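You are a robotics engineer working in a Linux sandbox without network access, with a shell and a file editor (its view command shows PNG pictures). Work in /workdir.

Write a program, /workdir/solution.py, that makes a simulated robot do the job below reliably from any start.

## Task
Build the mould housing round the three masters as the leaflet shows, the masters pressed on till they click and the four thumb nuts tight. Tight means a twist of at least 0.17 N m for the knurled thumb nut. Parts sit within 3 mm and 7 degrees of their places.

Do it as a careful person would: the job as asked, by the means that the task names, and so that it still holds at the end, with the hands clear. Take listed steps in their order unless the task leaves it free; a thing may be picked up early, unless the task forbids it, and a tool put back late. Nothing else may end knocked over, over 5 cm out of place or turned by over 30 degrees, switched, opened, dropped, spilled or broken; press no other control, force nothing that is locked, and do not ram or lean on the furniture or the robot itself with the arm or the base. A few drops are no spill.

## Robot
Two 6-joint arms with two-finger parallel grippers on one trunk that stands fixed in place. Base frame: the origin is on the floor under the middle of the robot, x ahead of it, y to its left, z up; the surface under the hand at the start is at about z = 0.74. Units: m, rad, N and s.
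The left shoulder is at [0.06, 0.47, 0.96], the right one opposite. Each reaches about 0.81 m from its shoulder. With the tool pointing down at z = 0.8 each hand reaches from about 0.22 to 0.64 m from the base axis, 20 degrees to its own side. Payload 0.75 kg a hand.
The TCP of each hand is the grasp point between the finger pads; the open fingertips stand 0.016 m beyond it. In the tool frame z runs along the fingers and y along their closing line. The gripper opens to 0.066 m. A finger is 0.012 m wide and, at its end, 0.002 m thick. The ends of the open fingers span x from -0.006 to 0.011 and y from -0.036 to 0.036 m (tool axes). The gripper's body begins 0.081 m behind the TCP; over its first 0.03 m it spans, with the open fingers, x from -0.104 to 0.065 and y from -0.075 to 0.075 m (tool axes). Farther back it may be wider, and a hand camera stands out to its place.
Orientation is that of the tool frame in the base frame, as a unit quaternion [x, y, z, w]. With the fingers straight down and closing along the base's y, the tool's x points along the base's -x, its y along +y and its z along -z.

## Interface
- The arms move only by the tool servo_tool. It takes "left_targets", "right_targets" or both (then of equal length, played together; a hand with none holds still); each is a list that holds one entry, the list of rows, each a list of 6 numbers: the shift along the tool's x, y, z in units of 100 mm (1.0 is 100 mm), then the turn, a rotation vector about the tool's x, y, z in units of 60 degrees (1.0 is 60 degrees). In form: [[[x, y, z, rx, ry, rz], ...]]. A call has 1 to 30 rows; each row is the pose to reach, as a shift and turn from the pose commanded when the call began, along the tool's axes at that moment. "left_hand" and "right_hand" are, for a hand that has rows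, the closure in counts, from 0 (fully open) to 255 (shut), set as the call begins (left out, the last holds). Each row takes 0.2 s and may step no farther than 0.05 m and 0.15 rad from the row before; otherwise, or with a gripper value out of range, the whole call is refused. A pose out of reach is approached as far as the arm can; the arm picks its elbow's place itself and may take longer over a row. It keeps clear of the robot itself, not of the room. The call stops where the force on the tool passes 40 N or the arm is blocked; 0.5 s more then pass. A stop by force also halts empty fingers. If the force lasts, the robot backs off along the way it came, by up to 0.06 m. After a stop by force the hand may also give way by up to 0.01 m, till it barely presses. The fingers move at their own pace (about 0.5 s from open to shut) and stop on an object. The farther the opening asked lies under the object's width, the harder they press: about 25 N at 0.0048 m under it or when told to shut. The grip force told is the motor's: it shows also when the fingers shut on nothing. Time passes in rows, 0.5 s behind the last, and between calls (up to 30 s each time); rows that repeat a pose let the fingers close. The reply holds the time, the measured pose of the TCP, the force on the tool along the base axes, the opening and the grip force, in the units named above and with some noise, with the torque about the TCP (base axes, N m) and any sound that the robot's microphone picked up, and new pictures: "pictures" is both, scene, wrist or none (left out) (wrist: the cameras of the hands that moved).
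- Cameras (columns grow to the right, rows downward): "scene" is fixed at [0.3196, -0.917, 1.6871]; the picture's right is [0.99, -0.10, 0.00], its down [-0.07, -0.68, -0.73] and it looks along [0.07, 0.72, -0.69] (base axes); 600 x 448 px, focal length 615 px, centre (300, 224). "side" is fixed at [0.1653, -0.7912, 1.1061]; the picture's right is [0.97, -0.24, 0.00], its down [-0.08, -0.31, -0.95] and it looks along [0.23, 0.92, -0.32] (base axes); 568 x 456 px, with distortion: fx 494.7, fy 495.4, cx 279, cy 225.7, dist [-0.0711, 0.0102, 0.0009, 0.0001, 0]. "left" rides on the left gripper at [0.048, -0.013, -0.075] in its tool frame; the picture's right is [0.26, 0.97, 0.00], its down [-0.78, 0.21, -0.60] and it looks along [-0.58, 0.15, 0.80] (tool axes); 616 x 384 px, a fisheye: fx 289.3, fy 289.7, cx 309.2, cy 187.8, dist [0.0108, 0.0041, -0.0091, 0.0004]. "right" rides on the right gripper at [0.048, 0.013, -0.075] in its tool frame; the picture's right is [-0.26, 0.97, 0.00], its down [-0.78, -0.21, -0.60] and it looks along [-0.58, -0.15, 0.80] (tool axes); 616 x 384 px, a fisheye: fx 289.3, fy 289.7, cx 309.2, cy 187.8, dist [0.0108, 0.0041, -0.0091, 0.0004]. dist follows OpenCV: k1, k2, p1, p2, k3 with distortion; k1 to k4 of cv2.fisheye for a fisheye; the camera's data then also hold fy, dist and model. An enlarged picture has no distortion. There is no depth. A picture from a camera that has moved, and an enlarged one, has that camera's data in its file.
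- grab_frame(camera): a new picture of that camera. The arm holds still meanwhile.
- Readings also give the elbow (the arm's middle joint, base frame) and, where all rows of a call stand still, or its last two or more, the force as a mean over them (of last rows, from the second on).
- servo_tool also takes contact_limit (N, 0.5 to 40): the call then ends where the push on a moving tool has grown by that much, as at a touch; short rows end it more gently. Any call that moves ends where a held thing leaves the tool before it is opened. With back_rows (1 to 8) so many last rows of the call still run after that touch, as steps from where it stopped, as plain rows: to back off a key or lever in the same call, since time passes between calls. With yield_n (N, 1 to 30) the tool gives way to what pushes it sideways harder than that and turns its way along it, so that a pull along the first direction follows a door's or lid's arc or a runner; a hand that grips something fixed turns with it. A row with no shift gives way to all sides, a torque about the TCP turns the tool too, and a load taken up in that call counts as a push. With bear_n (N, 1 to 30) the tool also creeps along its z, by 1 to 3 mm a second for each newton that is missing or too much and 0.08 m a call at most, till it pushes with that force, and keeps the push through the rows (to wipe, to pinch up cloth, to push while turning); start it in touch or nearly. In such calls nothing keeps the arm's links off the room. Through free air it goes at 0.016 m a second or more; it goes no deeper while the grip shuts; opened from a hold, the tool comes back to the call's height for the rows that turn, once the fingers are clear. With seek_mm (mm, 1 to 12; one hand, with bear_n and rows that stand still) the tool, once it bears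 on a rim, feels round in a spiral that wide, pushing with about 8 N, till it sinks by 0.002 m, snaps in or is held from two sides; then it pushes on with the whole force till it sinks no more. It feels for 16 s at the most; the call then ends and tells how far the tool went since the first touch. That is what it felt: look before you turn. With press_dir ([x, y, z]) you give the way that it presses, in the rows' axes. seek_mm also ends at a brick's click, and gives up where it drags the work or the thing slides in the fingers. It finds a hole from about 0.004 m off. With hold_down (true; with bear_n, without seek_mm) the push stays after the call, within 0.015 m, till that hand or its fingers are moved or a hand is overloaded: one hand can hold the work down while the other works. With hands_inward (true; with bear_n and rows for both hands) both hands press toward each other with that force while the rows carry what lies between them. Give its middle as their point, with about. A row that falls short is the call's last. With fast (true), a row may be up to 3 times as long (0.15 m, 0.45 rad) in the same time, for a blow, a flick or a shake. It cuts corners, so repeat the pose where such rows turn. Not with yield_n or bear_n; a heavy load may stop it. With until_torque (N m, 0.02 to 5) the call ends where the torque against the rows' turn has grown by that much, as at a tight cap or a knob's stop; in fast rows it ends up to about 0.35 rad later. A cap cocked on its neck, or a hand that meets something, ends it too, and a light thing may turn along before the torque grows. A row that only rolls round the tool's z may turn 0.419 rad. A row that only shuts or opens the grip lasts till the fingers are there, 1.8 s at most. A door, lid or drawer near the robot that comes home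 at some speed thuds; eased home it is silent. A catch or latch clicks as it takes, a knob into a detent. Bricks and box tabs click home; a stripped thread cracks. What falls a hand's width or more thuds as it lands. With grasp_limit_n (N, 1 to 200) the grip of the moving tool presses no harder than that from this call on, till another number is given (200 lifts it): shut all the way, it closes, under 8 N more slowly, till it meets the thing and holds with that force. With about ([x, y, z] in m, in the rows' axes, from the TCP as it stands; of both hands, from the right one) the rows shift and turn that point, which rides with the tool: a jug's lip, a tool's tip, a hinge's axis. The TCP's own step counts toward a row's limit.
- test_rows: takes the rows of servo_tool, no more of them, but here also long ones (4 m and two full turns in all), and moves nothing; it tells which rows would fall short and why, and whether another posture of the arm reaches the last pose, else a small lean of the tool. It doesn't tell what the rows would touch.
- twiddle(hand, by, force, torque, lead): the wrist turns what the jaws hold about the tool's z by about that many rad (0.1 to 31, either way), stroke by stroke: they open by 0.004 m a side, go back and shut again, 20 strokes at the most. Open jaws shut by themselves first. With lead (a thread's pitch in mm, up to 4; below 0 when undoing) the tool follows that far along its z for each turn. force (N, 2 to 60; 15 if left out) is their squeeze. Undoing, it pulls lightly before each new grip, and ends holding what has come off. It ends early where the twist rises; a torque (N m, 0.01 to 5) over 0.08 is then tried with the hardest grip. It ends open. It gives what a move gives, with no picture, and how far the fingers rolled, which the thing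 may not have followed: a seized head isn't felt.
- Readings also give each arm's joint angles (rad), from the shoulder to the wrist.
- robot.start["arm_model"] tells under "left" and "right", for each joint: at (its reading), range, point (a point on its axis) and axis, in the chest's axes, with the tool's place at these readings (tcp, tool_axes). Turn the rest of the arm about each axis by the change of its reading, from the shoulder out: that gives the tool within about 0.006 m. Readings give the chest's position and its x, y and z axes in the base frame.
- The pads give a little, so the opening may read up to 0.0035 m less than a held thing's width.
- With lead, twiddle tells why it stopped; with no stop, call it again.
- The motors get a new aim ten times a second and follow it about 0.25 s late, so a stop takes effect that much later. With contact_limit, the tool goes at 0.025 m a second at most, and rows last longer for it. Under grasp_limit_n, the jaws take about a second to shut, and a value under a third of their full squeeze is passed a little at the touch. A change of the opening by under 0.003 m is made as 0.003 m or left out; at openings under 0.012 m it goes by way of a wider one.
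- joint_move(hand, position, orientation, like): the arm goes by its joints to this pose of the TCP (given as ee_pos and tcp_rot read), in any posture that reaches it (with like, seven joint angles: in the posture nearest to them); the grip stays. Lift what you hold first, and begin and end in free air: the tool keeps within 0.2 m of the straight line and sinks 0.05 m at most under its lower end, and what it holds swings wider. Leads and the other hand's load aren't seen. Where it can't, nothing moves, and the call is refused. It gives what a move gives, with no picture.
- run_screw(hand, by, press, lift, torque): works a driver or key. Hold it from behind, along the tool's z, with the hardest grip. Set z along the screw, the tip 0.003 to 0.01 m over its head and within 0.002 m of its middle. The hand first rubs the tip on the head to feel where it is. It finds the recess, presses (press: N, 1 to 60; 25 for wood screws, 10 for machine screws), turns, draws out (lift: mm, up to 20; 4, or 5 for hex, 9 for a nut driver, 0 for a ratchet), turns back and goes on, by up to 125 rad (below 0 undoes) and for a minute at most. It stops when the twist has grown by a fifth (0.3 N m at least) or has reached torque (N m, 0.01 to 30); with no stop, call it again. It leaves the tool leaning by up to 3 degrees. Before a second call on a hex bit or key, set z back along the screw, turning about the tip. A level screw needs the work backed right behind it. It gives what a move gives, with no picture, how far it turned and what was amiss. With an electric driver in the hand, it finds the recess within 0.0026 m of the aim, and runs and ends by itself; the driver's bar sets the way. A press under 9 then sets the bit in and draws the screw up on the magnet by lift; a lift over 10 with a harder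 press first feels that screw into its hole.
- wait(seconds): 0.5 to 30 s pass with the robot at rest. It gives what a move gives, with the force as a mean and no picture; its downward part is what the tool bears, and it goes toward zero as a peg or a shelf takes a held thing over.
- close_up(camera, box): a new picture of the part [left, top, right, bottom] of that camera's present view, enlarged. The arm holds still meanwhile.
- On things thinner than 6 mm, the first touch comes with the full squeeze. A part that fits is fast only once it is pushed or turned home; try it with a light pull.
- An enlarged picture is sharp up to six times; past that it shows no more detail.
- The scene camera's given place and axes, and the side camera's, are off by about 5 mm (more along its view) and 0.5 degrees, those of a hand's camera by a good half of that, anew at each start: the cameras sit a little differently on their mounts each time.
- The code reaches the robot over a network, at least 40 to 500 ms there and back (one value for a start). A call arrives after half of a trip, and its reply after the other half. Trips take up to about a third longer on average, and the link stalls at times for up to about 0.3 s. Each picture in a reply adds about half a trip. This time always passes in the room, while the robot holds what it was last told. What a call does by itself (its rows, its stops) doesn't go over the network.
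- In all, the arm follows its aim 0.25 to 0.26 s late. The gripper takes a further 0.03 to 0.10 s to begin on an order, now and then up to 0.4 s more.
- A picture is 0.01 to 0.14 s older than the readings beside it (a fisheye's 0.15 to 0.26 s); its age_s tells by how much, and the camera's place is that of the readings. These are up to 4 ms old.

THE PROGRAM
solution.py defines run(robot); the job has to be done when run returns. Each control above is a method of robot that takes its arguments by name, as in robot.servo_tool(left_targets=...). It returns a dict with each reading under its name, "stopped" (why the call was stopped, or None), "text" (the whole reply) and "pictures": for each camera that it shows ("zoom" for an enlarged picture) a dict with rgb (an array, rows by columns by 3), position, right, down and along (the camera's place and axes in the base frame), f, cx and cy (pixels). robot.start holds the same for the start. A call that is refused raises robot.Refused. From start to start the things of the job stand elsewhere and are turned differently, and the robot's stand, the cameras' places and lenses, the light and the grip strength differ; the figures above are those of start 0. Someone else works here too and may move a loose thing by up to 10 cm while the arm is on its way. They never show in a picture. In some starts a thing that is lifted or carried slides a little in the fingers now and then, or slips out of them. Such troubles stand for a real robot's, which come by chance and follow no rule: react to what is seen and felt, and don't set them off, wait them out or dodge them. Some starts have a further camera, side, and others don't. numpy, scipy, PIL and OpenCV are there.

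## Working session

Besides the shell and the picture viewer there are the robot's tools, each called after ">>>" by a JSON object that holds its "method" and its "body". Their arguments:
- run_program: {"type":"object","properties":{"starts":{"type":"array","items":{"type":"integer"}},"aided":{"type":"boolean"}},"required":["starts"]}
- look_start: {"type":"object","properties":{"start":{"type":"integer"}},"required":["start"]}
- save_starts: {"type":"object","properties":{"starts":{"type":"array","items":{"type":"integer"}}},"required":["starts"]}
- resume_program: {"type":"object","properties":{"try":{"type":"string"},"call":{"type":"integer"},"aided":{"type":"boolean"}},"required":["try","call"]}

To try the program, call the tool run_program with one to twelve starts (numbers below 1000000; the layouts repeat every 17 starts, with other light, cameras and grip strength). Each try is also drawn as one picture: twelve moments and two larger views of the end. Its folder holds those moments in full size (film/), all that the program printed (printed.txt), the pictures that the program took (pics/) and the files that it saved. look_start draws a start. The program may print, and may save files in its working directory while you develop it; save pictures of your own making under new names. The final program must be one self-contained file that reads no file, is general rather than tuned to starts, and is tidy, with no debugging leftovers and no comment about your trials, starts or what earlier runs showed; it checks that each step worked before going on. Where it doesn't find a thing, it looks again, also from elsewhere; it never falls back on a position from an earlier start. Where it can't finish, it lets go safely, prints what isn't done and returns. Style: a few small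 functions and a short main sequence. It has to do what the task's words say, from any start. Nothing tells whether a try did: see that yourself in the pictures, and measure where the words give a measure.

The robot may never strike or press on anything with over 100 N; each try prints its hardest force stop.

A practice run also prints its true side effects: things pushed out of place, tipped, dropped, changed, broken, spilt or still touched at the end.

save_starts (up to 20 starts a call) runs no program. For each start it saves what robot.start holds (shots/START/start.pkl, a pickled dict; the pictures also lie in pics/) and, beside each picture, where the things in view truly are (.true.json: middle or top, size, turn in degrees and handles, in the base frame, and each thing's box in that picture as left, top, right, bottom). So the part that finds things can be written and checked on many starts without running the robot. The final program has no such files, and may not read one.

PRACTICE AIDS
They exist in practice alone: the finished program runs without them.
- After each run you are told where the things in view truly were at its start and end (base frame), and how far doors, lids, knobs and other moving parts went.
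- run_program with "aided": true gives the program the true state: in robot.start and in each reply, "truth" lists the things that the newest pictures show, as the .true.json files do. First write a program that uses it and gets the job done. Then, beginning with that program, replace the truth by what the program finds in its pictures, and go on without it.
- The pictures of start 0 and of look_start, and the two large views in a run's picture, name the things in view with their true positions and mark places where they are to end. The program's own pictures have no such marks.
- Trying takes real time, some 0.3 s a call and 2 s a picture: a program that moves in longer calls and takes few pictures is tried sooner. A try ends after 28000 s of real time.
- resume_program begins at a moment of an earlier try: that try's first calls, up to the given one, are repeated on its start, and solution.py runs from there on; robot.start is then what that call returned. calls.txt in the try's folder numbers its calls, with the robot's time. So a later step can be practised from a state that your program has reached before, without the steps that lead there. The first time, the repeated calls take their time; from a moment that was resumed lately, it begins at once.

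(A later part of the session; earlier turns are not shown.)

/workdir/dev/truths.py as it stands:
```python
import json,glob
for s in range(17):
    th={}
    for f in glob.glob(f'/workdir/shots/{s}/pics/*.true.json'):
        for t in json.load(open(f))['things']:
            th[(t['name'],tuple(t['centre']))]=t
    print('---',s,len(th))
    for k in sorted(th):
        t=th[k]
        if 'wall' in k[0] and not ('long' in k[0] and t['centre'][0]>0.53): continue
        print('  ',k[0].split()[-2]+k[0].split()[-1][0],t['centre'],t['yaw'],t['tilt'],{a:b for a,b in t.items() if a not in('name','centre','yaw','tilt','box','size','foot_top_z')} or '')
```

```bash
cd /workdir; cat src/a_math.py src/b_shapes.py src/c_vision.py
```

```text
import numpy as np
import cv2
from scipy.spatial import ConvexHull
from scipy.spatial.transform import Rotation

MM = 0.001
DEG = np.pi / 180


# ---------------------------------------------------------------- rigid motions

def unit(v):
    v = np.asarray(v, float)
    return v / np.maximum(np.linalg.norm(v, axis=-1, keepdims=True), 1e-12)


def pose(p=(0, 0, 0), R=None):
    T = np.eye(4)
    T[:3, 3] = p
    if R is not None:
        T[:3, :3] = R
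    return T


def shift(x=0.0, y=0.0, z=0.0):
    return pose((x, y, z))


def turn(vector):
    return pose(R=cv2.Rodrigues(np.asarray(vector, float).reshape(3, 1).copy())[0])


def rot_x(a):
    return turn((a, 0, 0))


def rot_y(a):
    return turn((0, a, 0))


def rot_z(a):
    return turn((0, 0, a))


def inv(T):
    return pose(-T[:3, :3].T @ T[:3, 3], T[:3, :3].T)


def apply(T, points):
    return np.asarray(points) @ T[:3, :3].T + T[:3, 3]


def to_vector(T):
    """Shift and rotation vector of a pose."""
    return np.r_[T[:3, 3], Rotation.from_matrix(T[:3, :3]).as_rotvec()]


def from_vector(v):
    return pose(v[:3], turn(v[3:])[:3, :3])


def wrap(a, period=2 * np.pi):
    return (a + period / 2) % period - period / 2


def gap(A, B):
    """Distance and angle between two poses."""
    v = to_vector(inv(A) @ B)
    return np.linalg.norm(v[:3]), np.linalg.norm(v[3:])


# ---------------------------------------------------------------- shapes

class Solid:
    """A convex body, kept as its bounding planes."""

    def __init__(self, points):
        hull = ConvexHull(points)
        self.planes = np.unique(hull.equations.round(6), axis=0)
        self.corners = hull.points[hull.vertices]
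        self.middle = self.corners.mean(0)
        self.radius = np.linalg.norm(self.corners - self.middle, axis=1).max()

    def distance(self, points):
        return (points @ self.planes[:, :3].T + self.planes[:, 3]).max(-1)

    def hides(self, eye, points, grow):
        """Which of the points cannot be seen from the eye because of this body."""
        sight = points - eye
        to_middle = self.middle - eye
        along = np.clip(sight @ to_middle / (sight * sight).sum(1), 0, 1)
        near = np.linalg.norm(along[:, None] * sight - to_middle, axis=1) < self.radius + 2 * abs(grow)
        rate = sight[near] @ self.planes[:, :3].T
        rate[np.abs(rate) < 1e-12] = 1e-12
        meet = (grow - self.planes[:, :3] @ eye - self.planes[:, 3]) / rate
        enter = np.where(rate < 0, meet, 0).max(1)
        near[near] = enter < np.minimum(np.where(rate > 0, meet, 1).min(1), 1)
        return near


EDGE = np.dtype([("at", float, 3), ("along", float, 3), ("face", float, 3), ("other", float, 3),
                 ("kind", int), ("tone", int)])
SMOOTH, CREASE, MARK = range(3)
TONES = ("any", "white", "red", "orange", "purple", "brass", "blue", "black")


def edge_points(starts, ends, faces, others, kind, tone, step):
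    """Points strung along straight edges, each with the normals of the two faces that meet there."""
    length = np.linalg.norm(ends - starts, axis=1)
    count = np.where(length > 1e-6, np.maximum(np.round(length / step), 1), 0).astype(int)
    which = np.repeat(np.arange(len(count)), count)
    share = (np.arange(len(which)) - np.repeat(np.cumsum(count) - count, count) + 0.5) / count[which]
    edges = np.zeros(len(which), EDGE)
    edges["at"] = starts[which] + share[:, None] * (ends - starts)[which]
    edges["along"] = unit(ends - starts)[which]
    edges["face"], edges["other"] = faces[which], others[which]
    if kind is None:
        kind = np.where((edges["face"] * edges["other"]).sum(1) < 0.93, CREASE, SMOOTH)
    edges["kind"], edges["tone"] = kind, TONES.index(tone)
    return edges


def loft(rings, tone="any", step=1.5 * MM, foot=True):
    """Edges of the closed surface through a stack of anticlockwise rings, the lowest first."""
    rings = np.asarray(rings, float)
    ahead = np.roll(rings, -1, 1)
    sides = unit(np.cross(ahead[1:] - rings[:-1], rings[1:] - ahead[:-1]))
    cap = np.broadcast_to([0, 0, 1.0], (1,) + rings.shape[1:])
    faces = np.concatenate([-cap, sides, cap])
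    first = 0 if foot else 1
    around = [a[first:].reshape(-1, 3) for a in (rings, ahead, faces[1:], faces[:-1])]
    upward = [a.reshape(-1, 3) for a in (rings[:-1], rings[1:], sides, np.roll(sides, 1, 1))]
    return np.concatenate([edge_points(*lines, None, tone, step) for lines in (around, upward)])


def mark(ring, facing=1, tone="any", step=1.5 * MM):
    """Edges of a patch or an opening in a level face that looks up (1) or down (-1)."""
    ahead = np.roll(ring, -1, 0)
    normal = np.broadcast_to([0, 0, float(facing)], ring.shape)
    return edge_points(ring, ahead, normal, unit(np.cross(ahead - ring, [0, 0, 1.0])), MARK, tone, step)


def ring(outline, z, at=(0, 0)):
    """A level ring in metres from an outline, a height and a middle in millimetres."""
    outline = np.asarray(outline, float) + at
    return np.c_[outline, np.full(len(outline), z)] * MM


def circle(radius, sides=36):
    angle = np.arange(sides) * 2 * np.pi / sides
    return radius * np.c_[np.cos(angle), np.sin(angle)]


def oblong(x, y, corner=0.0):
    """Outline of a rectangle with these half sizes and this corner radius."""
    signs = np.array([[1, 1], [-1, 1], [-1, -1], [1, -1]])
    if not corner:
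        return signs * [x, y]
    arcs = [np.roll(circle(corner, 20), -5 * k, 0)[:6] for k in range(4)]
    return np.concatenate([sign * [x - corner, y - corner] + arc for sign, arc in zip(signs, arcs)])


def prism(outline, low, high, at=(0, 0)):
    return np.array([ring(outline, low, at), ring(outline, high, at)])


def lathe(profile, sides=36, at=(0, 0)):
    return np.array([ring(circle(radius, sides), z, at) for radius, z in profile])


class Shape:
    """Edges to be matched in pictures, and convex bodies for what hides or hits what."""

    def __init__(self, edges, bodies):
        self.edges = np.concatenate(edges) if edges else np.zeros(0, EDGE)
        self.solids = [Solid(np.reshape(points, (-1, 3))) for points in bodies]
        self.corners = np.concatenate([solid.corners for solid in self.solids])

    def distance(self, points):
        return np.min([solid.distance(points) for solid in self.solids], 0)

    def hides(self, eye, points, grow):
        hidden = np.zeros(len(points), bool)
        for solid in self.solids:
            hidden |= solid.hides(eye, points, grow)
        return hidden


# ---------------------------------------------------------------- pictures

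class View:
    """A picture and its camera; T takes the camera's axes (right, down, along) to the base frame."""

    def __init__(self, picture):
        self.rgb = picture["rgb"]
        axes = np.c_[picture["right"], picture["down"], picture["along"]]
        self.T = pose(picture["position"], Rotation.from_matrix(axes).as_matrix())
        self.focal = np.array([picture["f"], picture.get("fy", picture["f"])])
        self.centre = np.array([picture["cx"], picture["cy"]]) - 0.5
        self.fisheye = picture.get("model") == "fisheye"
        self.dist = picture.get("dist", np.zeros(4))
        self.size = np.array(self.rgb.shape[1::-1])
        self.screens = []

    def bend(self, a):
        k = self.dist
        if self.fisheye:
            return a * (1 + a ** 2 * (k[0] + a ** 2 * (k[1] + a ** 2 * (k[2] + a ** 2 * k[3]))))
        return a * (1 + a ** 2 * (k[0] + a ** 2 * k[1]))

    def project(self, points):
        """Pixels of points given in the camera's axes."""
        off = np.maximum(np.hypot(points[..., 0], points[..., 1]), 1e-9)
        if self.fisheye:
            a = np.minimum(np.arctan2(off, points[..., 2]), 1.4)
        else:
            a = np.minimum(off / np.maximum(points[..., 2], 1e-6), 1.7)
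        return points[..., :2] * (self.bend(a) / off)[..., None] * self.focal + self.centre

    def pixels(self, points):
        return self.project(apply(inv(self.T), points))

    def rays(self, pixels):
        """Directions in the base frame in which these pixels look."""
        flat = (np.asarray(pixels, float) - self.centre) / self.focal
        bent = np.maximum(np.linalg.norm(flat, axis=-1, keepdims=True), 1e-9)
        a = bent
        for _ in range(5):
            a = a + bent - self.bend(a)
        a = a if self.fisheye else np.arctan(a)
        return np.concatenate([flat / bent * np.sin(a), np.cos(a)], -1) @ self.T[:3, :3].T

    def ground(self, pixels, height):
        """Where the pixels' rays meet a level plane."""
        rays = self.rays(pixels)
        return self.T[:3, 3] + rays * (height - self.T[2, 3]) / np.minimum(rays[..., 2:], -1e-3)

    def inside(self, pixels, margin=3):
        return ((pixels > margin) & (pixels < self.size - 1 - margin)).all(-1)

    def sample(self, pixels, image=None):
        image = self.rgb if image is None else image
        grid = np.asarray(pixels, np.float32).reshape(len(pixels), -1, 2)
        colours = cv2.remap(image, grid, None, cv2.INTER_LINEAR, borderMode=cv2.BORDER_REPLICATE)
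        return colours.reshape(pixels.shape[:-1] + image.shape[2:]).astype(np.float32)

    def clear(self, points, screens=(), grow=1.0 * MM):
        """Which points of the base frame are in the picture and not behind one of the screens."""
        seen = self.inside(self.pixels(points))
        for shape, T in list(screens) + self.screens:
            back = inv(T)
            seen[seen] = ~shape.hides(apply(back, self.T[:3, 3]), apply(back, points[seen]), grow)
        return seen


def tone_level(colours, tone):
    """How much of a tone the colours have, on about the scale of the grey levels."""
    r, g, b = np.moveaxis(colours, -1, 0)
    light = 40 + (r + g + b) / 3
    if tone == "white":
        return np.minimum(np.minimum(r, g), b)
    if tone == "black":
        return -1.5 * np.maximum(np.maximum(r, g), b)
    excess = {"red": r - np.maximum(g, b), "orange": r - b, "purple": (r + b) / 2 - g,
              "brass": (r + g) / 2 - b, "blue": b - r}[tone]
    return 120 * excess / light


def visible_edges(view, shape, T, screens=(), limit=500):
    """The shape's edge points that show in the view, their pixels and their outward normals there."""
    edges, eye = shape.edges, apply(inv(T), view.T[:3, 3])
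    sight = unit(eye - edges["at"])
    a, b = (sight * edges["face"]).sum(1), (sight * edges["other"]).sum(1)
    outline = (a > 0) != (b > 0)
    shows = np.choose(edges["kind"], [outline, (a > 0) | (b > 0), a > 0.1])
    shows &= np.abs((sight * edges["along"]).sum(1)) < 0.97
    edges, outline = edges[shows], outline[shows]
    shows = view.clear(apply(T, edges["at"]), screens)
    shows[shows] = ~shape.hides(eye, edges["at"][shows], -0.15 * MM)
    keep = np.flatnonzero(shows)[::int(shows.sum() // limit) + 1]
    edges = edges[keep]
    edges["tone"][~outline[keep] & (edges["kind"] == CREASE) & (edges["tone"] != 1)] = 0
    local = inv(view.T) @ T
    at = view.project(apply(local, edges["at"]))
    normal = unit(view.project(apply(local, edges["at"] + 0.1 * MM * edges["along"])) - at) @ [[0, -1], [1, 0]]
    outward = np.where((edges["kind"] == MARK)[:, None] | (edges["tone"] == 1)[:, None],
                       edges["other"], edges["face"] + edges["other"])
    outward = view.project(apply(local, edges["at"] + 0.1 * MM * outward)) - at
    return edges, at, normal * np.where((outward * normal).sum(1) < 0, -1, 1)[:, None]


def edge_strength(view, edges, at, normal, reach):
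    """Contrast across each edge point, for every pixel from -reach to reach along its normal."""
    steps = np.arange(-reach - 1, reach + 2)
    line = at[:, None] + steps[:, None] * normal[:, None]
    side = normal[:, None, ::-1] * [1, -1]
    colours = sum(view.sample(line + k * side) for k in (-1.5, 0, 1.5)) / 3
    strength = np.linalg.norm(colours[:, 2:] - colours[:, :-2], axis=2) / np.sqrt(3)
    for tone in set(edges["tone"]) - {0}:
        mine = edges["tone"] == tone
        level = tone_level(colours[mine], TONES[tone])
        strength[mine] = np.maximum(level[:, :-2] - level[:, 2:], 0)
    return strength * view.inside(line[:, 1:-1], 1)


def edge_peaks(strength, count=4):
    """Offsets and weights of the strongest steps in each row."""
    left, mid, right = strength[:, :-2], strength[:, 1:-1], strength[:, 2:]
    height = np.where((mid > left) & (mid >= right) & (mid > 4), mid, 0)
    offset = np.arange(mid.shape[1]) - mid.shape[1] // 2 + 0.5 * (right - left) / np.maximum(2 * mid - left - right, 1e-3)
    best = np.argsort(-height, 1)[:, :count]
    height = np.take_along_axis(height, best, 1)
    return np.take_along_axis(offset, best, 1), height ** 2 / (height ** 2 + 15 ** 2)


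def edge_rates(view, T, points, normal):
    """How far the edge points move along their normals for each small motion of the pose."""
    local = inv(view.T) @ T
    at = view.project(apply(local, points))
    moves = [np.broadcast_to(axis, points.shape) for axis in np.eye(3)] + [np.cross(axis, points) for axis in np.eye(3)]
    moved = view.project(apply(local, points + 1e-5 * np.array(moves)))
    return ((moved - at) * normal).sum(2).T / 1e-5


class Fit:
    """A pose found in pictures: support is the share of the edge points that were seen where expected."""

    def __init__(self, T, support=0.0, count=0, information=None):
        self.T, self.support, self.count, self.information = T, support, count, information


def fit_pose(views, shape, T, spread, screens=(), reaches=(14, 7, 4)):
    """Refine a shape's pose on its edges; spread is the doubt (6 x 6 covariance) in its own axes."""
    prior, expected = np.linalg.inv(spread), T
    for reach in reaches:
        rates, offsets, weights = [], [], []
        for view in views:
            edges, at, normal = visible_edges(view, shape, T, screens)
            if len(edges):
                offset, weight = edge_peaks(edge_strength(view, edges, at, normal, reach))
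                rates.append(edge_rates(view, T, edges["at"], normal))
                offsets.append(offset)
                weights.append(weight)
        if sum(map(len, rates)) < 12:
            return Fit(expected, information=prior)
        rates, offsets, weights = map(np.concatenate, (rates, offsets, weights))
        drift, step = to_vector(inv(expected) @ T), np.zeros(6)
        for width in np.geomspace(reach / 2.5, max(reach / 8, 0.6), 7):
            miss = offsets - (rates @ step)[:, None]
            share = weights * np.exp(-0.5 * (miss / width) ** 2)
            share /= share.sum(1, keepdims=True) + 0.1
            trust = share.sum(1) / (2.5 * width) ** 2
            information = rates.T @ (rates * trust[:, None])
            pull = rates.T @ (share * offsets).sum(1) / (2.5 * width) ** 2
            step = np.linalg.solve(information + prior, pull - prior @ drift)
        T = T @ from_vector(step)
    support = (weights * np.exp(-0.5 * (offsets - (rates @ step)[:, None]) ** 2)).max(1).mean()
    return Fit(T, support, len(rates), information)


def doubt(shift_mm, turn_deg):
    """Covariance of a pose from its standard deviations, one for all axes or one for each."""
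    return np.diag(np.r_[np.ones(3) * shift_mm * MM, np.ones(3) * turn_deg * DEG] ** 2)
```

```bash
cd /workdir; cat exp/arm0.py exp/dyn.py dev/common.py dev/ba.py dev/plate0.py
```

```text
import pickle
J6=[0,1,3,4,5,6]
class Arm:
    def __init__(s,robot,name):
        s.robot=robot; s.name=name; s.sign=-1 if name=='left' else 1
        s.sh=np.array([0.06,-0.47*s.sign,0.96])
        s.r=robot.start; s.cmd=s.read()
    def read(s,r=None):
        r=r or s.r
        return pose(r[s.name+'_ee_pos'],Rotation.from_quat(r[s.name+'_tcp_rot']).as_matrix())
    def fk(s,q):
        return pose(s.sh)@rot_z(s.sign*q[0])@rot_y(q[1])@shift(.05955,0,.3)@rot_y(q[2])@rot_z(s.sign*q[3])@shift(0,0,.3)@rot_y(q[4])@rot_z(s.sign*q[5])@shift(0,0,.19975)
    def ik(s,T):
        W=T[:3,3]-.19975*T[:3,2]-s.sh
        L1=np.hypot(.05955,.3); al=np.arctan2(.05955,.3)
        c=(W@W-L1**2-.09)/(2*L1*.3)
        if c>0.985: return None
        e=np.arccos(c); q2=al+e
        q1=np.arctan2(np.hypot(W[0],W[1]),W[2])-np.arctan2(.3*np.sin(e),L1+.3*np.cos(e))-al
        az=np.arctan2(W[1],W[0])
        M=(rot_z(az)@rot_y(q1+q2))[:3,:3].T@T[:3,:3]
        a=np.arctan2(M[1,2],M[0,2]); b=np.arccos(M[2,2]); c=np.arctan2(M[2,1],-M[2,0])
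        q=np.array([s.sign*az,q1,q2,s.sign*a,b,s.sign*c])
        if q[1]>1.2 or abs(q[3])>2.5 or q[4]>2.15 or q[4]<0.15 or abs(q[5])>3.0: return None
        return q
    def rows(s,Ts,**k):
        for i in range(0,len(Ts),30):
            rows=[(to_vector(inv(s.cmd)@T)/([.1]*3+[np.pi/3]*3)).tolist() for T in Ts[i:i+30]]
            s.r=s.robot.servo_tool(**{s.name+'_targets':[rows]},**k)
            if s.r['stopped']: print('STOP',s.r['stopped'])
            s.cmd=Ts[i:i+30][-1]
        return s.r
    def go(s,T,**k):
        q0=s.ik(s.cmd); q1=s.ik(T)
        n=1
        while True:
            Ts=[s.fk(q0+(q1-q0)*i/n) for i in range(n+1)]
            g=np.array([gap(a,b) for a,b in zip(Ts,Ts[1:])]).max(0)
            if g[0]<.045 and g[1]<.14: break
            n+=1
        return s.rows(Ts[1:],**k)
def tool(p,yaw=0,tilt=0,az=0):
    """tool down, x along -base x turned by yaw; then leaned so that the fingers point toward azimuth az"""
    R=rot_z(az)@rot_y(-tilt)@rot_z(-az)@rot_z(yaw)@rot_y(np.pi)
    return pose(p)@R
def run(robot):
    arms=[Arm(robot,n) for n in ('left','right')]
    log=[]
    T=[tool([.46,.13,.90],tilt=.3,az=-.7),tool([.46,-.13,.90],tilt=.3,az=.7)]
    for a,t in zip(arms,T): a.go(t)
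    q0=[a.ik(t) for a,t in zip(arms,T)]
    def both(tag,dqs,n=1):
        k={}
        for a,q,dq in zip(arms,q0,dqs):
            t=a.fk(q+dq); k[a.name+'_targets']=[[(to_vector(inv(a.cmd)@t)/([.1]*3+[np.pi/3]*3)).tolist()]*n]; a.cmd=t
        r=robot.servo_tool(**k)
        log.append(dict(tag=tag,qc=[q+dq for q,dq in zip(q0,dqs)],r={x:y for x,y in r.items() if x not in('pictures','text','truth')}))
    tri=np.r_[np.arange(1,13),np.arange(11,-13,-1),np.arange(-11,1)]
    for j in range(6):
        for s in tri:
            both(j,[np.eye(6)[j]*s*(.003 if j in(1,2) else .0015),np.array([.5,1,-1,.5,.5,.5])*s*.001*[1.5,3,3,6,3,3][j]],n=3 if j==4 else 1)
    pickle.dump((robot.start,log),open('log.pkl','wb'))
import sys, pickle, glob, json
def load_src(*files,g=None):
    g=g if g is not None else {}
    for f in files: exec(compile(open('/workdir/'+f).read(),f,'exec'),g)
    return g
import numpy as np, cv2
np.set_printoptions(precision=3,suppress=True,linewidth=200)
def draw(g,view,items,scale=1.5,screens=()):
    im=cv2.resize(view.rgb[...,::-1],None,fx=scale,fy=scale,interpolation=cv2.INTER_CUBIC)
    for k,(shape,T) in enumerate(items):
        e,at,n=g['visible_edges'](view,shape,T,screens,limit=3000)
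        for p in (at+0.5)*scale-0.5: cv2.circle(im,(int(p[0]*16),int(p[1]*16)),12,[(255,0,255),(0,255,255),(255,255,0)][k%3],-1,cv2.LINE_AA,4)
    return im
def grid(ims,cols):
    ims=list(ims); H=max(i.shape[0] for i in ims); W=max(i.shape[1] for i in ims)
    ims=[np.pad(i,((0,H-i.shape[0]),(0,W-i.shape[1]),(0,0))) for i in ims]
    while len(ims)%cols: ims.append(np.zeros_like(ims[0]))
    return np.vstack([np.hstack(ims[i:i+cols]) for i in range(0,len(ims),cols)])
from common import *
from scipy.spatial import cKDTree
def bundle(g,builder,P,free,obs,schedule=((14,4),(10,2.5),(7,1.5),(5,1),(4,.7),(4,.7)),pose_sd=(20,8),quiet=False,tie=None):
    """obs: list of [views, T, screens]; refines P[free] and every T"""
    ve,es,ep,er,apply,inv,fv=[g[k] for k in 'visible_edges edge_strength edge_peaks edge_rates apply inv from_vector'.split()]
    P=dict(P); n=len(free)
    for reach,width in schedule:
        S=builder(P); D=[]
        for k in free:
            for eps in (1e-3,-1e-3):
                Q=dict(P); Q[k]+=eps; e=builder(Q).edges
                if len(e)==len(S.edges): break
            D.append((e['at']-S.edges['at'])/eps if len(e)==len(S.edges) else 0*S.edges['at'])
        D=np.array(D); tree=cKDTree(S.edges['at']); data=[]
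        for o in obs:
            A=[];B=[];O=[];W=[]
            for v in o[0]:
                e,at,nm=ve(v,S,o[1],o[2] if len(o)>2 else (),limit=1500)
                if len(e)<5: continue
                idx=tree.query(e['at'])[1]; loc=inv(v.T)@o[1]
                off,w=ep(es(v,e,at,nm,reach))
                A.append(er(v,o[1],e['at'],nm)); O.append(off); W.append(w)
                B.append(((v.project(apply(loc,e['at']+D[:,idx]*1e-2))-at)*nm).sum(2).T/1e-2)
            data.append([np.concatenate(x) for x in (A,B,O,W)]+[np.zeros(6)] if A else None)
        dp=np.zeros(n); pr=np.linalg.inv(g['doubt'](*pose_sd))
        for it in range(6):
            H=np.eye(n)*1e-2; b=np.zeros(n); keep=[]; sup=[]
            for d in data:
                if d is None: keep.append(None); sup.append(0); continue
                A,B,O,W,x=d
                miss=O-(A@x+B@dp)[:,None]; s=W*np.exp(-.5*(miss/width)**2); sup.append((W*np.exp(-.5*miss**2)).max(1).mean()); s/=s.sum(1,keepdims=True)+.1
                t=s.sum(1); y=(s*O).sum(1)
                Hxx=A.T@(A*t[:,None])+pr; Hxp=A.T@(B*t[:,None]); Hi=np.linalg.inv(Hxx)
                H+=B.T@(B*t[:,None])-Hxp.T@Hi@Hxp; b+=B.T@y-Hxp.T@Hi@(A.T@y); keep.append((Hi,Hxp,A.T@y))
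            dp=np.linalg.solve(H,b)
            for d,k in zip(data,keep):
                if d is not None: d[4]=k[0]@(k[2]-k[1]@dp)
        for k,d in zip(free,dp): P[k]+=d
        for o,d in zip(obs,data):
            if d is not None: o[1]=o[1]@fv(d[4])
        if not quiet: print(round(np.mean(sup),3),{k:round(float(P[k]),2) for k in free})
    return P,sup
from common import *
load_src('src/a_math.py','src/b_shapes.py','src/c_vision.py',g=globals())
P0=dict(hx=65,hy=95,rc=5,sx=-60.5,sw=3,sl=50,pk=12.5,px=45,py=75,sr=2.5,sh=62,peg=36,pr=3,ph=6,stx=45,sty=75,bx=0,by=0)
def plate(p):
    E=[mark(ring(oblong(p['hx'],p['hy'],p['rc']),0),1,'white',3*MM), mark(ring(oblong(p['sw'],p['sl']),0,(p['sx'],0)),1,'red',3*MM)]
    B=[prism(oblong(p['hx'],p['hy']),-10,0)]
    for a in (1,-1):
        for b in (1,-1):
            E.append(mark(ring(oblong(p['pk'],p['pk']),0,(a*p['px'],b*p['py'])),1,'any',3*MM))
            at=(a*p['stx'],b*p['sty'])
            E.append(loft(lathe([(p['sr'],0),(p['sr'],p['sh']-1.5),(p['sr']-1.2,p['sh'])],20,at),step=3*MM,foot=False))
            B.append(lathe([(p['sr'],0),(p['sr'],p['sh']-1)],8,at))
    for b in (-1,0,1):
        E.append(loft(lathe([(p['pr'],0),(p['pr'],p['ph']-1),(p['pr']-1,p['ph'])],20,(0,b*p['peg']))))
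        B.append(lathe([(p['pr'],0),(p['pr'],p['ph']-1)],8,(0,b*p['peg'])))
    return Shape(E,B)
def coarse(view,shape,T,rng=70):
    # exhaustive image shift + roll on a white mask outline
    best=None
    im=cv2.GaussianBlur(view.rgb.astype(np.float32),(0,0),3)
    L=[tone_level(im,t) for t in ('white','red')]
    G=[np.dstack([cv2.Sobel(l,cv2.CV_32F,1,0)/8,cv2.Sobel(l,cv2.CV_32F,0,1)/8]) for l in L]
    for roll in np.arange(-8,9,2)*DEG:
      for dz in (-.06,0,.06):
        loc=inv(view.T)@T; d=unit(loc[:3,3])
        Tt=view.T@pose(loc[:3,3]*dz)@turn(d*roll)@loc
        e,at,n=visible_edges(view,shape,Tt)
        sh=np.stack(np.meshgrid(np.arange(-rng,rng+1,4),np.arange(-rng,rng+1,4)),-1).reshape(-1,2)
        sc=0
        for k in (0,1):
            m=e['tone']==k+1
            if m.sum()==0: continue
            p=at[m][None]+sh[:,None]
            g=view.sample(p,G[k]); sc=sc+(np.clip(-(g*n[m]).sum(-1),0,6)*view.inside(p)).sum(1)
        i=np.argmax(sc)
        if best is None or sc[i]>best[0]: best=(sc[i],Tt,sh[i])
    _,Tt,s=best
    c=view.pixels(Tt[:3,3]); a,b=view.rays(np.array([c,c+s]))
    o=view.T[:3,3]
    return pose(o)@turn(np.cross(a,b))@pose(-o)@Tt
if __name__=='__main__':
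    S=plate(P0); out={}
    for s in (0,2,10,5):
        st,log=pickle.load(open(f'/workdir/runs/005_start{s}/log.pkl','rb'))
        fr=[t for t in st['truth'] if 'frame' in t['name']][0]['centre']
        T0=shift(fr[0]-.025,fr[1]-.22,.761); ims=[]; res=[]
        for l in log:
            v=View(l['zoom']); T=coarse(v,S,T0)
            f=fit_pose([v],S,T,doubt(20,8),reaches=(24,14,7,4))
            res.append(f.T); ims.append(draw(globals(),v,[(S,f.T)],1))
            if s==0: print(l['arm'],round(f.support,2),f.count,to_vector(inv(T0)@f.T)*([1000]*3+[1/DEG]*3))
        out[s]=res
        if s==0: cv2.imwrite('/workdir/out/a.png',grid(ims[::8],3))
    pickle.dump(out,open('/workdir/out/plate0.pkl','wb'))
```

View /workdir/start0/pics/000_scene.png

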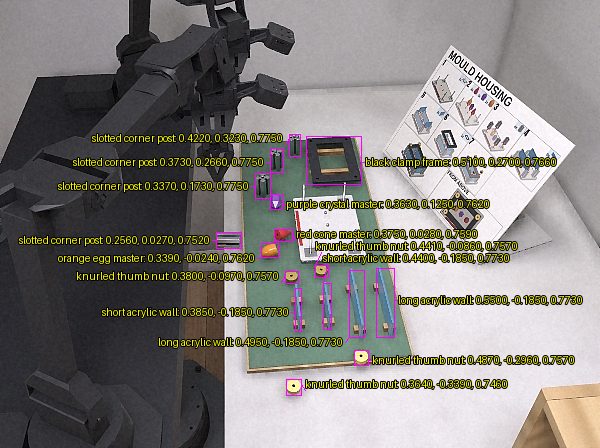

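View /workdir/start0/pics/000_left.png

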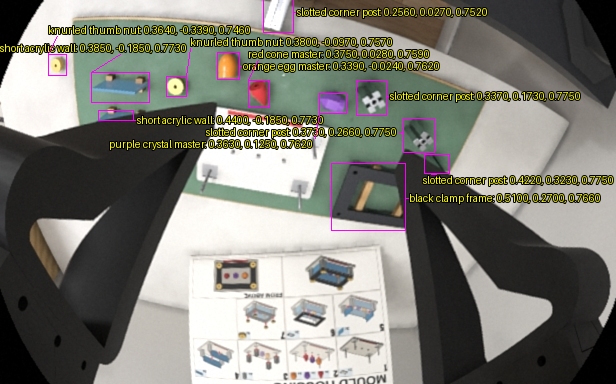

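```bash
cd /workdir; python3 dev/truths.py; cat dev/cal1.py; cat exp/collect.py
```

```text
--- 0 16
   clampf [0.51, 0.27, 0.766] -90.0 0 
   thumbn [0.364, -0.339, 0.746] -122.0 0 
   thumbn [0.38, -0.097, 0.757] 117.0 0 
   thumbn [0.441, -0.086, 0.757] -24.0 0 
   thumbn [0.487, -0.296, 0.757] 159.0 0 
   acrylicw [0.55, -0.185, 0.773] -90.0 0 
   eggm [0.339, -0.024, 0.762] -140.0 105 
   crystalm [0.363, 0.125, 0.762] -96.0 90 
   conem [0.375, 0.028, 0.759] -31.0 108 
   cornerp [0.256, 0.027, 0.752] 28.0 90 
   cornerp [0.337, 0.173, 0.775] -44.0 0 
   cornerp [0.373, 0.266, 0.775] -26.0 0 
   cornerp [0.422, 0.323, 0.775] -89.0 0 
--- 1 16
   clampf [0.51, 0.27, 0.766] -90.0 0 
   thumbn [0.293, -0.291, 0.757] -63.0 0 
   thumbn [0.314, -0.087, 0.757] 47.0 0 
   thumbn [0.392, -0.314, 0.746] 167.0 0 
   thumbn [0.408, -0.102, 0.757] 157.0 0 
   acrylicw [0.55, -0.185, 0.773] -90.0 0 
   eggm [0.37, 0.024, 0.763] 86.0 105 
   crystalm [0.375, 0.07, 0.762] 11.0 90 
   conem [0.335, 0.08, 0.769] -90.0 0 
   cornerp [0.287, 0.195, 0.775] -82.0 0 
   cornerp [0.325, 0.279, 0.775] 40.0 0 
   cornerp [0.357, 0.334, 0.775] -176.0 0 
   cornerp [0.384, 0.172, 0.775] 95.0 0 
--- 2 16
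   clampf [0.56, 0.37, 0.766] -90.0 0 
   thumbn [0.327, -0.051, 0.751] -61.0 55 
   thumbn [0.457, -0.188, 0.757] -139.0 0 
   thumbn [0.571, -0.184, 0.757] -155.0 0 
   thumbn [0.634, 0.153, 0.757] 147.0 0 
   acrylicw [0.545, -0.085, 0.773] -90.0 0 
   acrylicw [0.6, -0.085, 0.773] -90.0 0 
   eggm [0.406, 0.103, 0.762] -168.0 105 
   crystalm [0.385, 0.24, 0.769] -90.0 0 
   conem [0.412, 0.154, 0.759] 145.0 108 
   cornerp [0.349, 0.282, 0.775] -162.0 0 
   cornerp [0.353, 0.373, 0.775] 99.0 0 
   cornerp [0.433, 0.38, 0.775] 40.0 0 
   cornerp [0.473, 0.277, 0.775] -123.0 0 
--- 3 16
   clampf [0.56, 0.27, 0.766] -90.0 0 
   thumbn [0.347, -0.17, 0.757] -142.0 0 
   thumbn [0.394, -0.289, 0.757] -1.0 0 
   thumbn [0.459, -0.281, 0.757] 32.0 0 
   thumbn [0.623, -0.083, 0.757] -76.0 0 
   acrylicw [0.545, -0.185, 0.773] -90.0 0 
   acrylicw [0.6, -0.185, 0.773] -90.0 0 
   eggm [0.385, 0.02, 0.768] -90.0 0 
   crystalm [0.403, 0.095, 0.762] -105.0 90 
   conem [0.426, -0.035, 0.759] -97.0 108 
   cornerp [0.301, -0.02, 0.752] -173.0 90 
   cornerp [0.403, 0.249, 0.775] -35.0 0 
   cornerp [0.438, 0.421, 0.752] -166.0 90 
   cornerp [0.535, 0.431, 0.752] -7.0 90 
--- 4 16
   clampf [0.51, 0.32, 0.766] -90.0 0 
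   thumbn [0.287, -0.204, 0.757] 175.0 0 
   thumbn [0.303, -0.075, 0.757] -11.0 0 
   thumbn [0.358, -0.301, 0.746] -40.0 0 
   thumbn [0.493, -0.261, 0.752] -180.0 90 
   acrylicw [0.55, -0.135, 0.773] -90.0 0 
   eggm [0.331, 0.038, 0.762] 150.0 105 
   crystalm [0.335, 0.19, 0.769] -90.0 0 
   conem [0.348, 0.091, 0.759] 101.0 108 
   cornerp [0.401, 0.466, 0.752] -58.0 90 
   cornerp [0.402, 0.297, 0.775] 162.0 0 
   cornerp [0.58, 0.033, 0.775] -32.0 0 
   cornerp [0.628, 0.333, 0.752] -20.0 90 
--- 5 16
   clampf [0.51, 0.27, 0.766] -90.0 0 
   thumbn [0.275, 0.06, 0.749] 131.0 34 
   thumbn [0.293, -0.321, 0.752] 179.0 90 
   thumbn [0.315, -0.022, 0.757] -150.0 0 
   thumbn [0.416, -0.287, 0.757] -134.0 0 
   acrylicw [0.55, -0.185, 0.773] -90.0 0 
   eggm [0.335, 0.02, 0.768] -90.0 0 
   crystalm [0.371, 0.137, 0.762] -35.0 90 
   conem [0.335, 0.08, 0.769] -90.0 0 
   cornerp [0.292, 0.23, 0.775] 177.0 0 
   cornerp [0.304, 0.182, 0.775] -175.0 0 
   cornerp [0.311, 0.42, 0.752] -179.0 90 
   cornerp [0.367, 0.268, 0.775] 154.0 0 
--- 6 16
   clampf [0.51, 0.27, 0.766] -90.0 0 
   thumbn [0.315, -0.188, 0.757] -8.0 0 
   thumbn [0.328, -0.344, 0.746] -24.0 0 
   thumbn [0.402, -0.276, 0.757] -37.0 0 
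   thumbn [0.408, 0.222, 0.757] 136.0 0 
   acrylicw [0.55, -0.185, 0.773] -90.0 0 
   eggm [0.335, 0.02, 0.768] -90.0 0 
   crystalm [0.367, -0.053, 0.762] 56.0 90 
   conem [0.335, 0.08, 0.769] -90.0 0 
   cornerp [0.291, 0.358, 0.775] 57.0 0 
   cornerp [0.303, 0.218, 0.775] 106.0 0 
   cornerp [0.306, 0.123, 0.775] 128.0 0 
   cornerp [0.63, 0.208, 0.752] 84.0 90 
--- 7 16
   clampf [0.51, 0.27, 0.766] -90.0 0 
   thumbn [0.309, 0.199, 0.757] -159.0 0 
   thumbn [0.346, -0.135, 0.757] -144.0 0 
   thumbn [0.426, -0.258, 0.757] -173.0 0 
   thumbn [0.497, -0.311, 0.749] -92.0 32 
   acrylicw [0.55, -0.185, 0.773] -90.0 0 
   eggm [0.366, -0.047, 0.762] 96.0 105 
   crystalm [0.335, 0.14, 0.769] -90.0 0 
   conem [0.332, 0.064, 0.759] 34.0 108 
   cornerp [0.288, 0.277, 0.775] 122.0 0 
   cornerp [0.35, 0.307, 0.775] -128.0 0 
   cornerp [0.408, 0.375, 0.775] 46.0 0 
   cornerp [0.425, 0.189, 0.775] -69.0 0 
--- 8 16
   clampf [0.51, 0.27, 0.766] -90.0 0 
   thumbn [0.344, -0.342, 0.746] -92.0 0 
   thumbn [0.385, -0.096, 0.757] -150.0 0 
   thumbn [0.461, -0.31, 0.749] 8.0 26 
   thumbn [0.598, 0.12, 0.752] 98.0 90 
   acrylicw [0.55, -0.185, 0.773] -90.0 0 
   eggm [0.366, 0.006, 0.762] 113.0 105 
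   crystalm [0.354, 0.125, 0.762] 62.0 90 
   conem [0.362, 0.074, 0.759] 85.0 108 
   cornerp [0.294, 0.094, 0.775] -17.0 0 
   cornerp [0.311, 0.04, 0.775] 80.0 0 
   cornerp [0.336, 0.364, 0.775] 101.0 0 
   cornerp [0.637, 0.194, 0.752] -94.0 90 
--- 9 16
   clampf [0.51, 0.27, 0.766] -90.0 0 
   thumbn [0.272, -0.134, 0.746] 119.0 0 
   thumbn [0.317, 0.197, 0.757] -25.0 0 
   thumbn [0.356, -0.345, 0.746] 52.0 0 
   thumbn [0.446, -0.31, 0.749] -3.0 29 
   acrylicw [0.55, -0.185, 0.773] -90.0 0 
   eggm [0.372, -0.053, 0.762] -58.0 105 
   crystalm [0.373, 0.11, 0.762] 171.0 90 
   conem [0.34, 0.063, 0.759] 161.0 108 
   cornerp [0.321, -0.052, 0.775] -5.0 0 
   cornerp [0.345, 0.418, 0.752] 17.0 90 
   cornerp [0.407, 0.29, 0.775] -119.0 0 
   cornerp [0.442, 0.396, 0.764] -91.0 0 
--- 10 16
   clampf [0.61, 0.32, 0.766] -90.0 0 
   thumbn [0.393, 0.001, 0.757] -31.0 0 
   thumbn [0.45, -0.098, 0.757] 81.0 0 
   thumbn [0.451, -0.222, 0.757] 158.0 0 
   thumbn [0.509, -0.295, 0.746] 7.0 0 
   acrylicw [0.595, -0.135, 0.773] -90.0 0 
   acrylicw [0.65, -0.135, 0.773] -90.0 0 
   eggm [0.441, 0.027, 0.763] -76.0 105 
   crystalm [0.438, 0.085, 0.762] -78.0 90 
   conem [0.435, 0.13, 0.769] -90.0 0 
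   cornerp [0.365, 0.237, 0.764] 160.0 0 
   cornerp [0.429, 0.287, 0.775] 68.0 0 
   cornerp [0.429, 0.422, 0.775] 147.0 0 
   cornerp [0.463, 0.471, 0.752] -153.0 90 
--- 11 16
   clampf [0.51, 0.27, 0.766] -90.0 0 
   thumbn [0.303, -0.213, 0.757] 1.0 0 
   thumbn [0.391, 0.171, 0.757] 41.0 0 
   thumbn [0.397, -0.253, 0.757] -65.0 0 
   thumbn [0.601, -0.25, 0.746] -10.0 0 
   acrylicw [0.55, -0.185, 0.773] -90.0 0 
   eggm [0.349, 0.02, 0.762] 151.0 105 
   crystalm [0.335, 0.14, 0.769] -90.0 0 
   conem [0.355, 0.051, 0.759] -124.0 108 
   cornerp [0.325, 0.248, 0.775] 75.0 0 
   cornerp [0.384, 0.332, 0.775] 51.0 0 
   cornerp [0.422, 0.433, 0.752] -171.0 90 
   cornerp [0.493, 0.41, 0.752] -100.0 90 
--- 12 16
   clampf [0.51, 0.32, 0.766] -90.0 0 
   thumbn [0.277, -0.072, 0.751] -72.0 59 
   thumbn [0.292, -0.14, 0.757] -5.0 0 
   thumbn [0.478, -0.234, 0.757] -139.0 0 
   thumbn [0.582, 0.098, 0.757] 22.0 0 
   acrylicw [0.55, -0.135, 0.773] -90.0 0 
   eggm [0.36, -0.005, 0.762] 157.0 105 
   crystalm [0.335, 0.19, 0.769] -90.0 0 
   conem [0.381, 0.139, 0.759] 55.0 108 
   cornerp [0.297, 0.329, 0.775] -15.0 0 
   cornerp [0.302, 0.266, 0.775] -163.0 0 
   cornerp [0.342, 0.355, 0.775] -112.0 0 
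   cornerp [0.429, 0.446, 0.764] 114.0 0 
--- 13 16
   clampf [0.51, 0.27, 0.766] -90.0 0 
   thumbn [0.294, -0.083, 0.757] -63.0 0 
   thumbn [0.434, -0.316, 0.746] 172.0 0 
   thumbn [0.517, -0.289, 0.757] -34.0 0 
   thumbn [0.575, 0.012, 0.757] -48.0 0 
   acrylicw [0.55, -0.185, 0.773] -90.0 0 
   eggm [0.374, -0.027, 0.762] 34.0 105 
   crystalm [0.355, 0.13, 0.762] -9.0 90 
   conem [0.369, 0.063, 0.759] 89.0 108 
   cornerp [0.272, 0.288, 0.764] 180.0 0 
   cornerp [0.286, 0.14, 0.775] -114.0 0 
   cornerp [0.288, 0.353, 0.775] -162.0 0 
   cornerp [0.396, 0.37, 0.775] 160.0 0 
--- 14 16
   clampf [0.51, 0.32, 0.766] -90.0 0 
   thumbn [0.296, 0.03, 0.757] -81.0 0 
   thumbn [0.367, -0.288, 0.746] -144.0 0 
   thumbn [0.376, -0.226, 0.757] -16.0 0 
   thumbn [0.6, -0.079, 0.746] -168.0 0 
   acrylicw [0.55, -0.135, 0.773] -90.0 0 
   eggm [0.347, -0.008, 0.762] -111.0 105 
   crystalm [0.335, 0.19, 0.769] -90.0 0 
   conem [0.355, 0.139, 0.759] -144.0 108 
   cornerp [0.328, 0.239, 0.775] -3.0 0 
   cornerp [0.333, 0.478, 0.752] -17.0 90 
   cornerp [0.39, 0.284, 0.775] 69.0 0 
   cornerp [0.566, 0.198, 0.775] 108.0 0 
--- 15 16
   clampf [0.51, 0.27, 0.766] -90.0 0 
   thumbn [0.294, -0.013, 0.757] -48.0 0 
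   thumbn [0.332, -0.335, 0.746] 42.0 0 
   thumbn [0.518, -0.297, 0.757] -37.0 0 
   thumbn [0.598, -0.125, 0.746] -158.0 0 
   acrylicw [0.55, -0.185, 0.773] -90.0 0 
   eggm [0.367, -0.058, 0.763] 123.0 105 
   crystalm [0.371, 0.119, 0.762] -75.0 90 
   conem [0.335, 0.08, 0.769] -90.0 0 
   cornerp [0.294, 0.159, 0.775] -172.0 0 
   cornerp [0.296, 0.246, 0.775] -145.0 0 
   cornerp [0.373, 0.308, 0.775] -110.0 0 
   cornerp [0.62, 0.068, 0.752] -92.0 90 
--- 16 16
   clampf [0.61, 0.32, 0.766] -90.0 0 
   thumbn [0.396, 0.071, 0.757] -5.0 0 
   thumbn [0.462, -0.276, 0.746] 132.0 0 
   thumbn [0.602, -0.262, 0.752] -17.0 90 
   thumbn [0.666, 0.129, 0.757] -105.0 0 
   acrylicw [0.595, -0.135, 0.773] -90.0 0 
   acrylicw [0.65, -0.135, 0.773] -90.0 0 
   eggm [0.435, 0.07, 0.768] -90.0 0 
   crystalm [0.435, 0.19, 0.769] -90.0 0 
   conem [0.478, -0.001, 0.759] -63.0 108 
   cornerp [0.425, 0.325, 0.775] 106.0 0 
   cornerp [0.435, 0.482, 0.752] -99.0 90 
   cornerp [0.463, 0.266, 0.775] 27.0 0 
   cornerp [0.502, 0.424, 0.775] -18.0 0 
from common import *
load_src('src/a_math.py','exp/arm0.py',g=globals())
data=pickle.load(open('/workdir/out/cal.pkl','rb'))
class FR: start=pickle.load(open('/workdir/shots/0/start.pkl','rb'))
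def chain(sg,q):
    T=shift(.06,-.47*sg,.96); F=[]
    for pre,ax,a in ((None,2,sg*q[0]),(None,1,q[1]),(shift(.05955,0,.3),1,q[2]),(None,2,sg*q[3]),(shift(0,0,.3),1,q[4]),(None,2,sg*q[5])):
        if pre is not None: T=T@pre
        F.append((T[:3,3].copy(),T[:3,ax]*(sg if ax==2 else 1))); T=T@turn(np.eye(3)[ax]*a)
    return F,T@shift(0,0,.19975)
def grav(sg,q):
    F,T=chain(sg,q)
    ms=[(0.8,(F[1][0]+F[2][0])/2,1),(0.7,(F[2][0]+F[4][0])/2,2),(0.9,apply(T,[-.01,0,-.12]),5)]
    return np.array([sum(m*9.81*np.cross(c-p,[0,0,-1])@a for m,c,k in ms if k>=j) for j,(p,a) in enumerate(F)])
def gn(f,x,n=4):
    for i in range(n):
        r=f(x); J=np.array([(f(x+e*1e-6)-r)/1e-6 for e in np.eye(len(x))]).T
        w=1/np.sqrt(1+(r/(0.5 if i else 50))**2)
        x=x-np.linalg.solve(J.T@(J*w[:,None]),J.T@(r*w))
    return x
def run(opts,verbose=True,starts=(0,2,10,5)):
  for s in starts:
    def model(x,full=False):
        Tp=shift(*x[:3])@rot_z(x[3]); out=[]
        for k,n in enumerate(('left','right')):
            y=x[4+27*k:31+27*k]; sg=2*k-1; D,M=data[s,n]; X=from_vector(y[6:12])
            for d in D:
                q=d['q']+y[:6]+y[12:18]*d['g']+y[18:24]*np.tanh((d['qc']-d['q'])/.002)
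                T=shift(*y[24:27])@chain(sg,q)[1]@M@X
                e=to_vector(inv(T@inv(M))@Tp@d['camp']@inv(M)); out.append(e*([1000]*3+[300]*3))
        if full: return np.array(out)
        sd=np.r_[[.05]*6,[.003]*3,[.006]*3,[.01 if 'g' in opts else 1e-6]*6,[.01 if 'b' in opts else 1e-6]*6,[.003 if 's' in opts else 1e-6]*3]
        return np.r_[np.ravel(out),x[4:]/np.tile(sd,2)*.2]
    for k,n in enumerate(('left','right')):
        D,M=data[s,n]; a=Arm(FR,n)
        for d in D:
            d['g']=grav(2*k-1,d['q'])
            if 'c' in opts:
                q=a.ik(d['cam']@inv(M))
                if q is not None: d['q']=q
    x=np.zeros(58); d=data[s,'left'][0][0]; x[:3]=(d['cam']@inv(d['camp']))[:3,3]
    x=gn(model,x)
    e=model(x,True)
    print(opts,s,'plate',x[:3]*1000,round(x[3]/DEG,2),'rms mm',e[:,:3].std(0),'deg',e[:,3:].std(0)/300/DEG)
    if verbose:
      for k in (0,1):
        y=x[4+27*k:31+27*k]; print('   off',(y[:6]/DEG).round(2),'he',(y[6:9]*1000).round(1),(y[9:12]/DEG).round(2),'g',(y[12:18]*1000).round(1),'b',(y[18:24]*1000).round(1))
if __name__=='__main__':
    run('',False); run('c'); run('cgb'); 
def run(robot):
    rng=np.random.default_rng(1)
    arms={n:Arm(robot,n) for n in ('left','right')}
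    fr=[t for t in robot.start['truth'] if 'frame' in t['name']]
    wl=[t for t in robot.start['truth'] if 'wall' in t['name']]
    c=np.array([fr[0]['centre'][0]-.025,fr[0]['centre'][1]-.22,.76])
    log=[]
    park=lambda a: tool([.25,-a.sign*.42,1.0],yaw=0)
    for n,a in arms.items():
        o=arms['right' if n=='left' else 'left']
        o.go(park(o))
        cam=np.array([.048,.013*a.sign,-.075]); al=unit([-.58,-.15*a.sign,.8])
        az0=np.arctan2(*(c-a.sh)[[1,0]])
        Ts=[]
        while len(Ts)<N:
            T=tool([0,0,0],yaw=az0+rng.uniform(-2.8,2.8),tilt=rng.uniform(0,.9),az=az0+rng.uniform(-.8,.8))
            d=rng.uniform(.17,.3)
            v=T[:3,:3]@unit(al+[.15,0,.1])
            T[:3,3]=c-d*v-T[:3,:3]@cam
            q=a.ik(T)
            body=apply(T,[[x,y,z] for x in(-.11,.07) for y in (-.08,.08) for z in (-.07,-.12)]+[[0,0,.02]])
            if q is None or body[:,2].min()<.86 or v[2]>-.55 or body[:,0].max()>c[0]+.13: continue
            Ts.append((q[5],T))
        Ts.sort(key=lambda x:x[0])
        for _,T in Ts:
            r=a.go(T); r=a.rows([T],pictures='wrist')
            z=robot.close_up(camera=n,box=[170,10,450,290])
            log.append(dict(arm=n,cmd=T,r=r,zoom=z['pictures']['zoom']))
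    for cam in ('scene','side'):
        p=robot.start['pictures'][cam]
    pickle.dump((robot.start,log),open('log.pkl','wb'))
N=22
```

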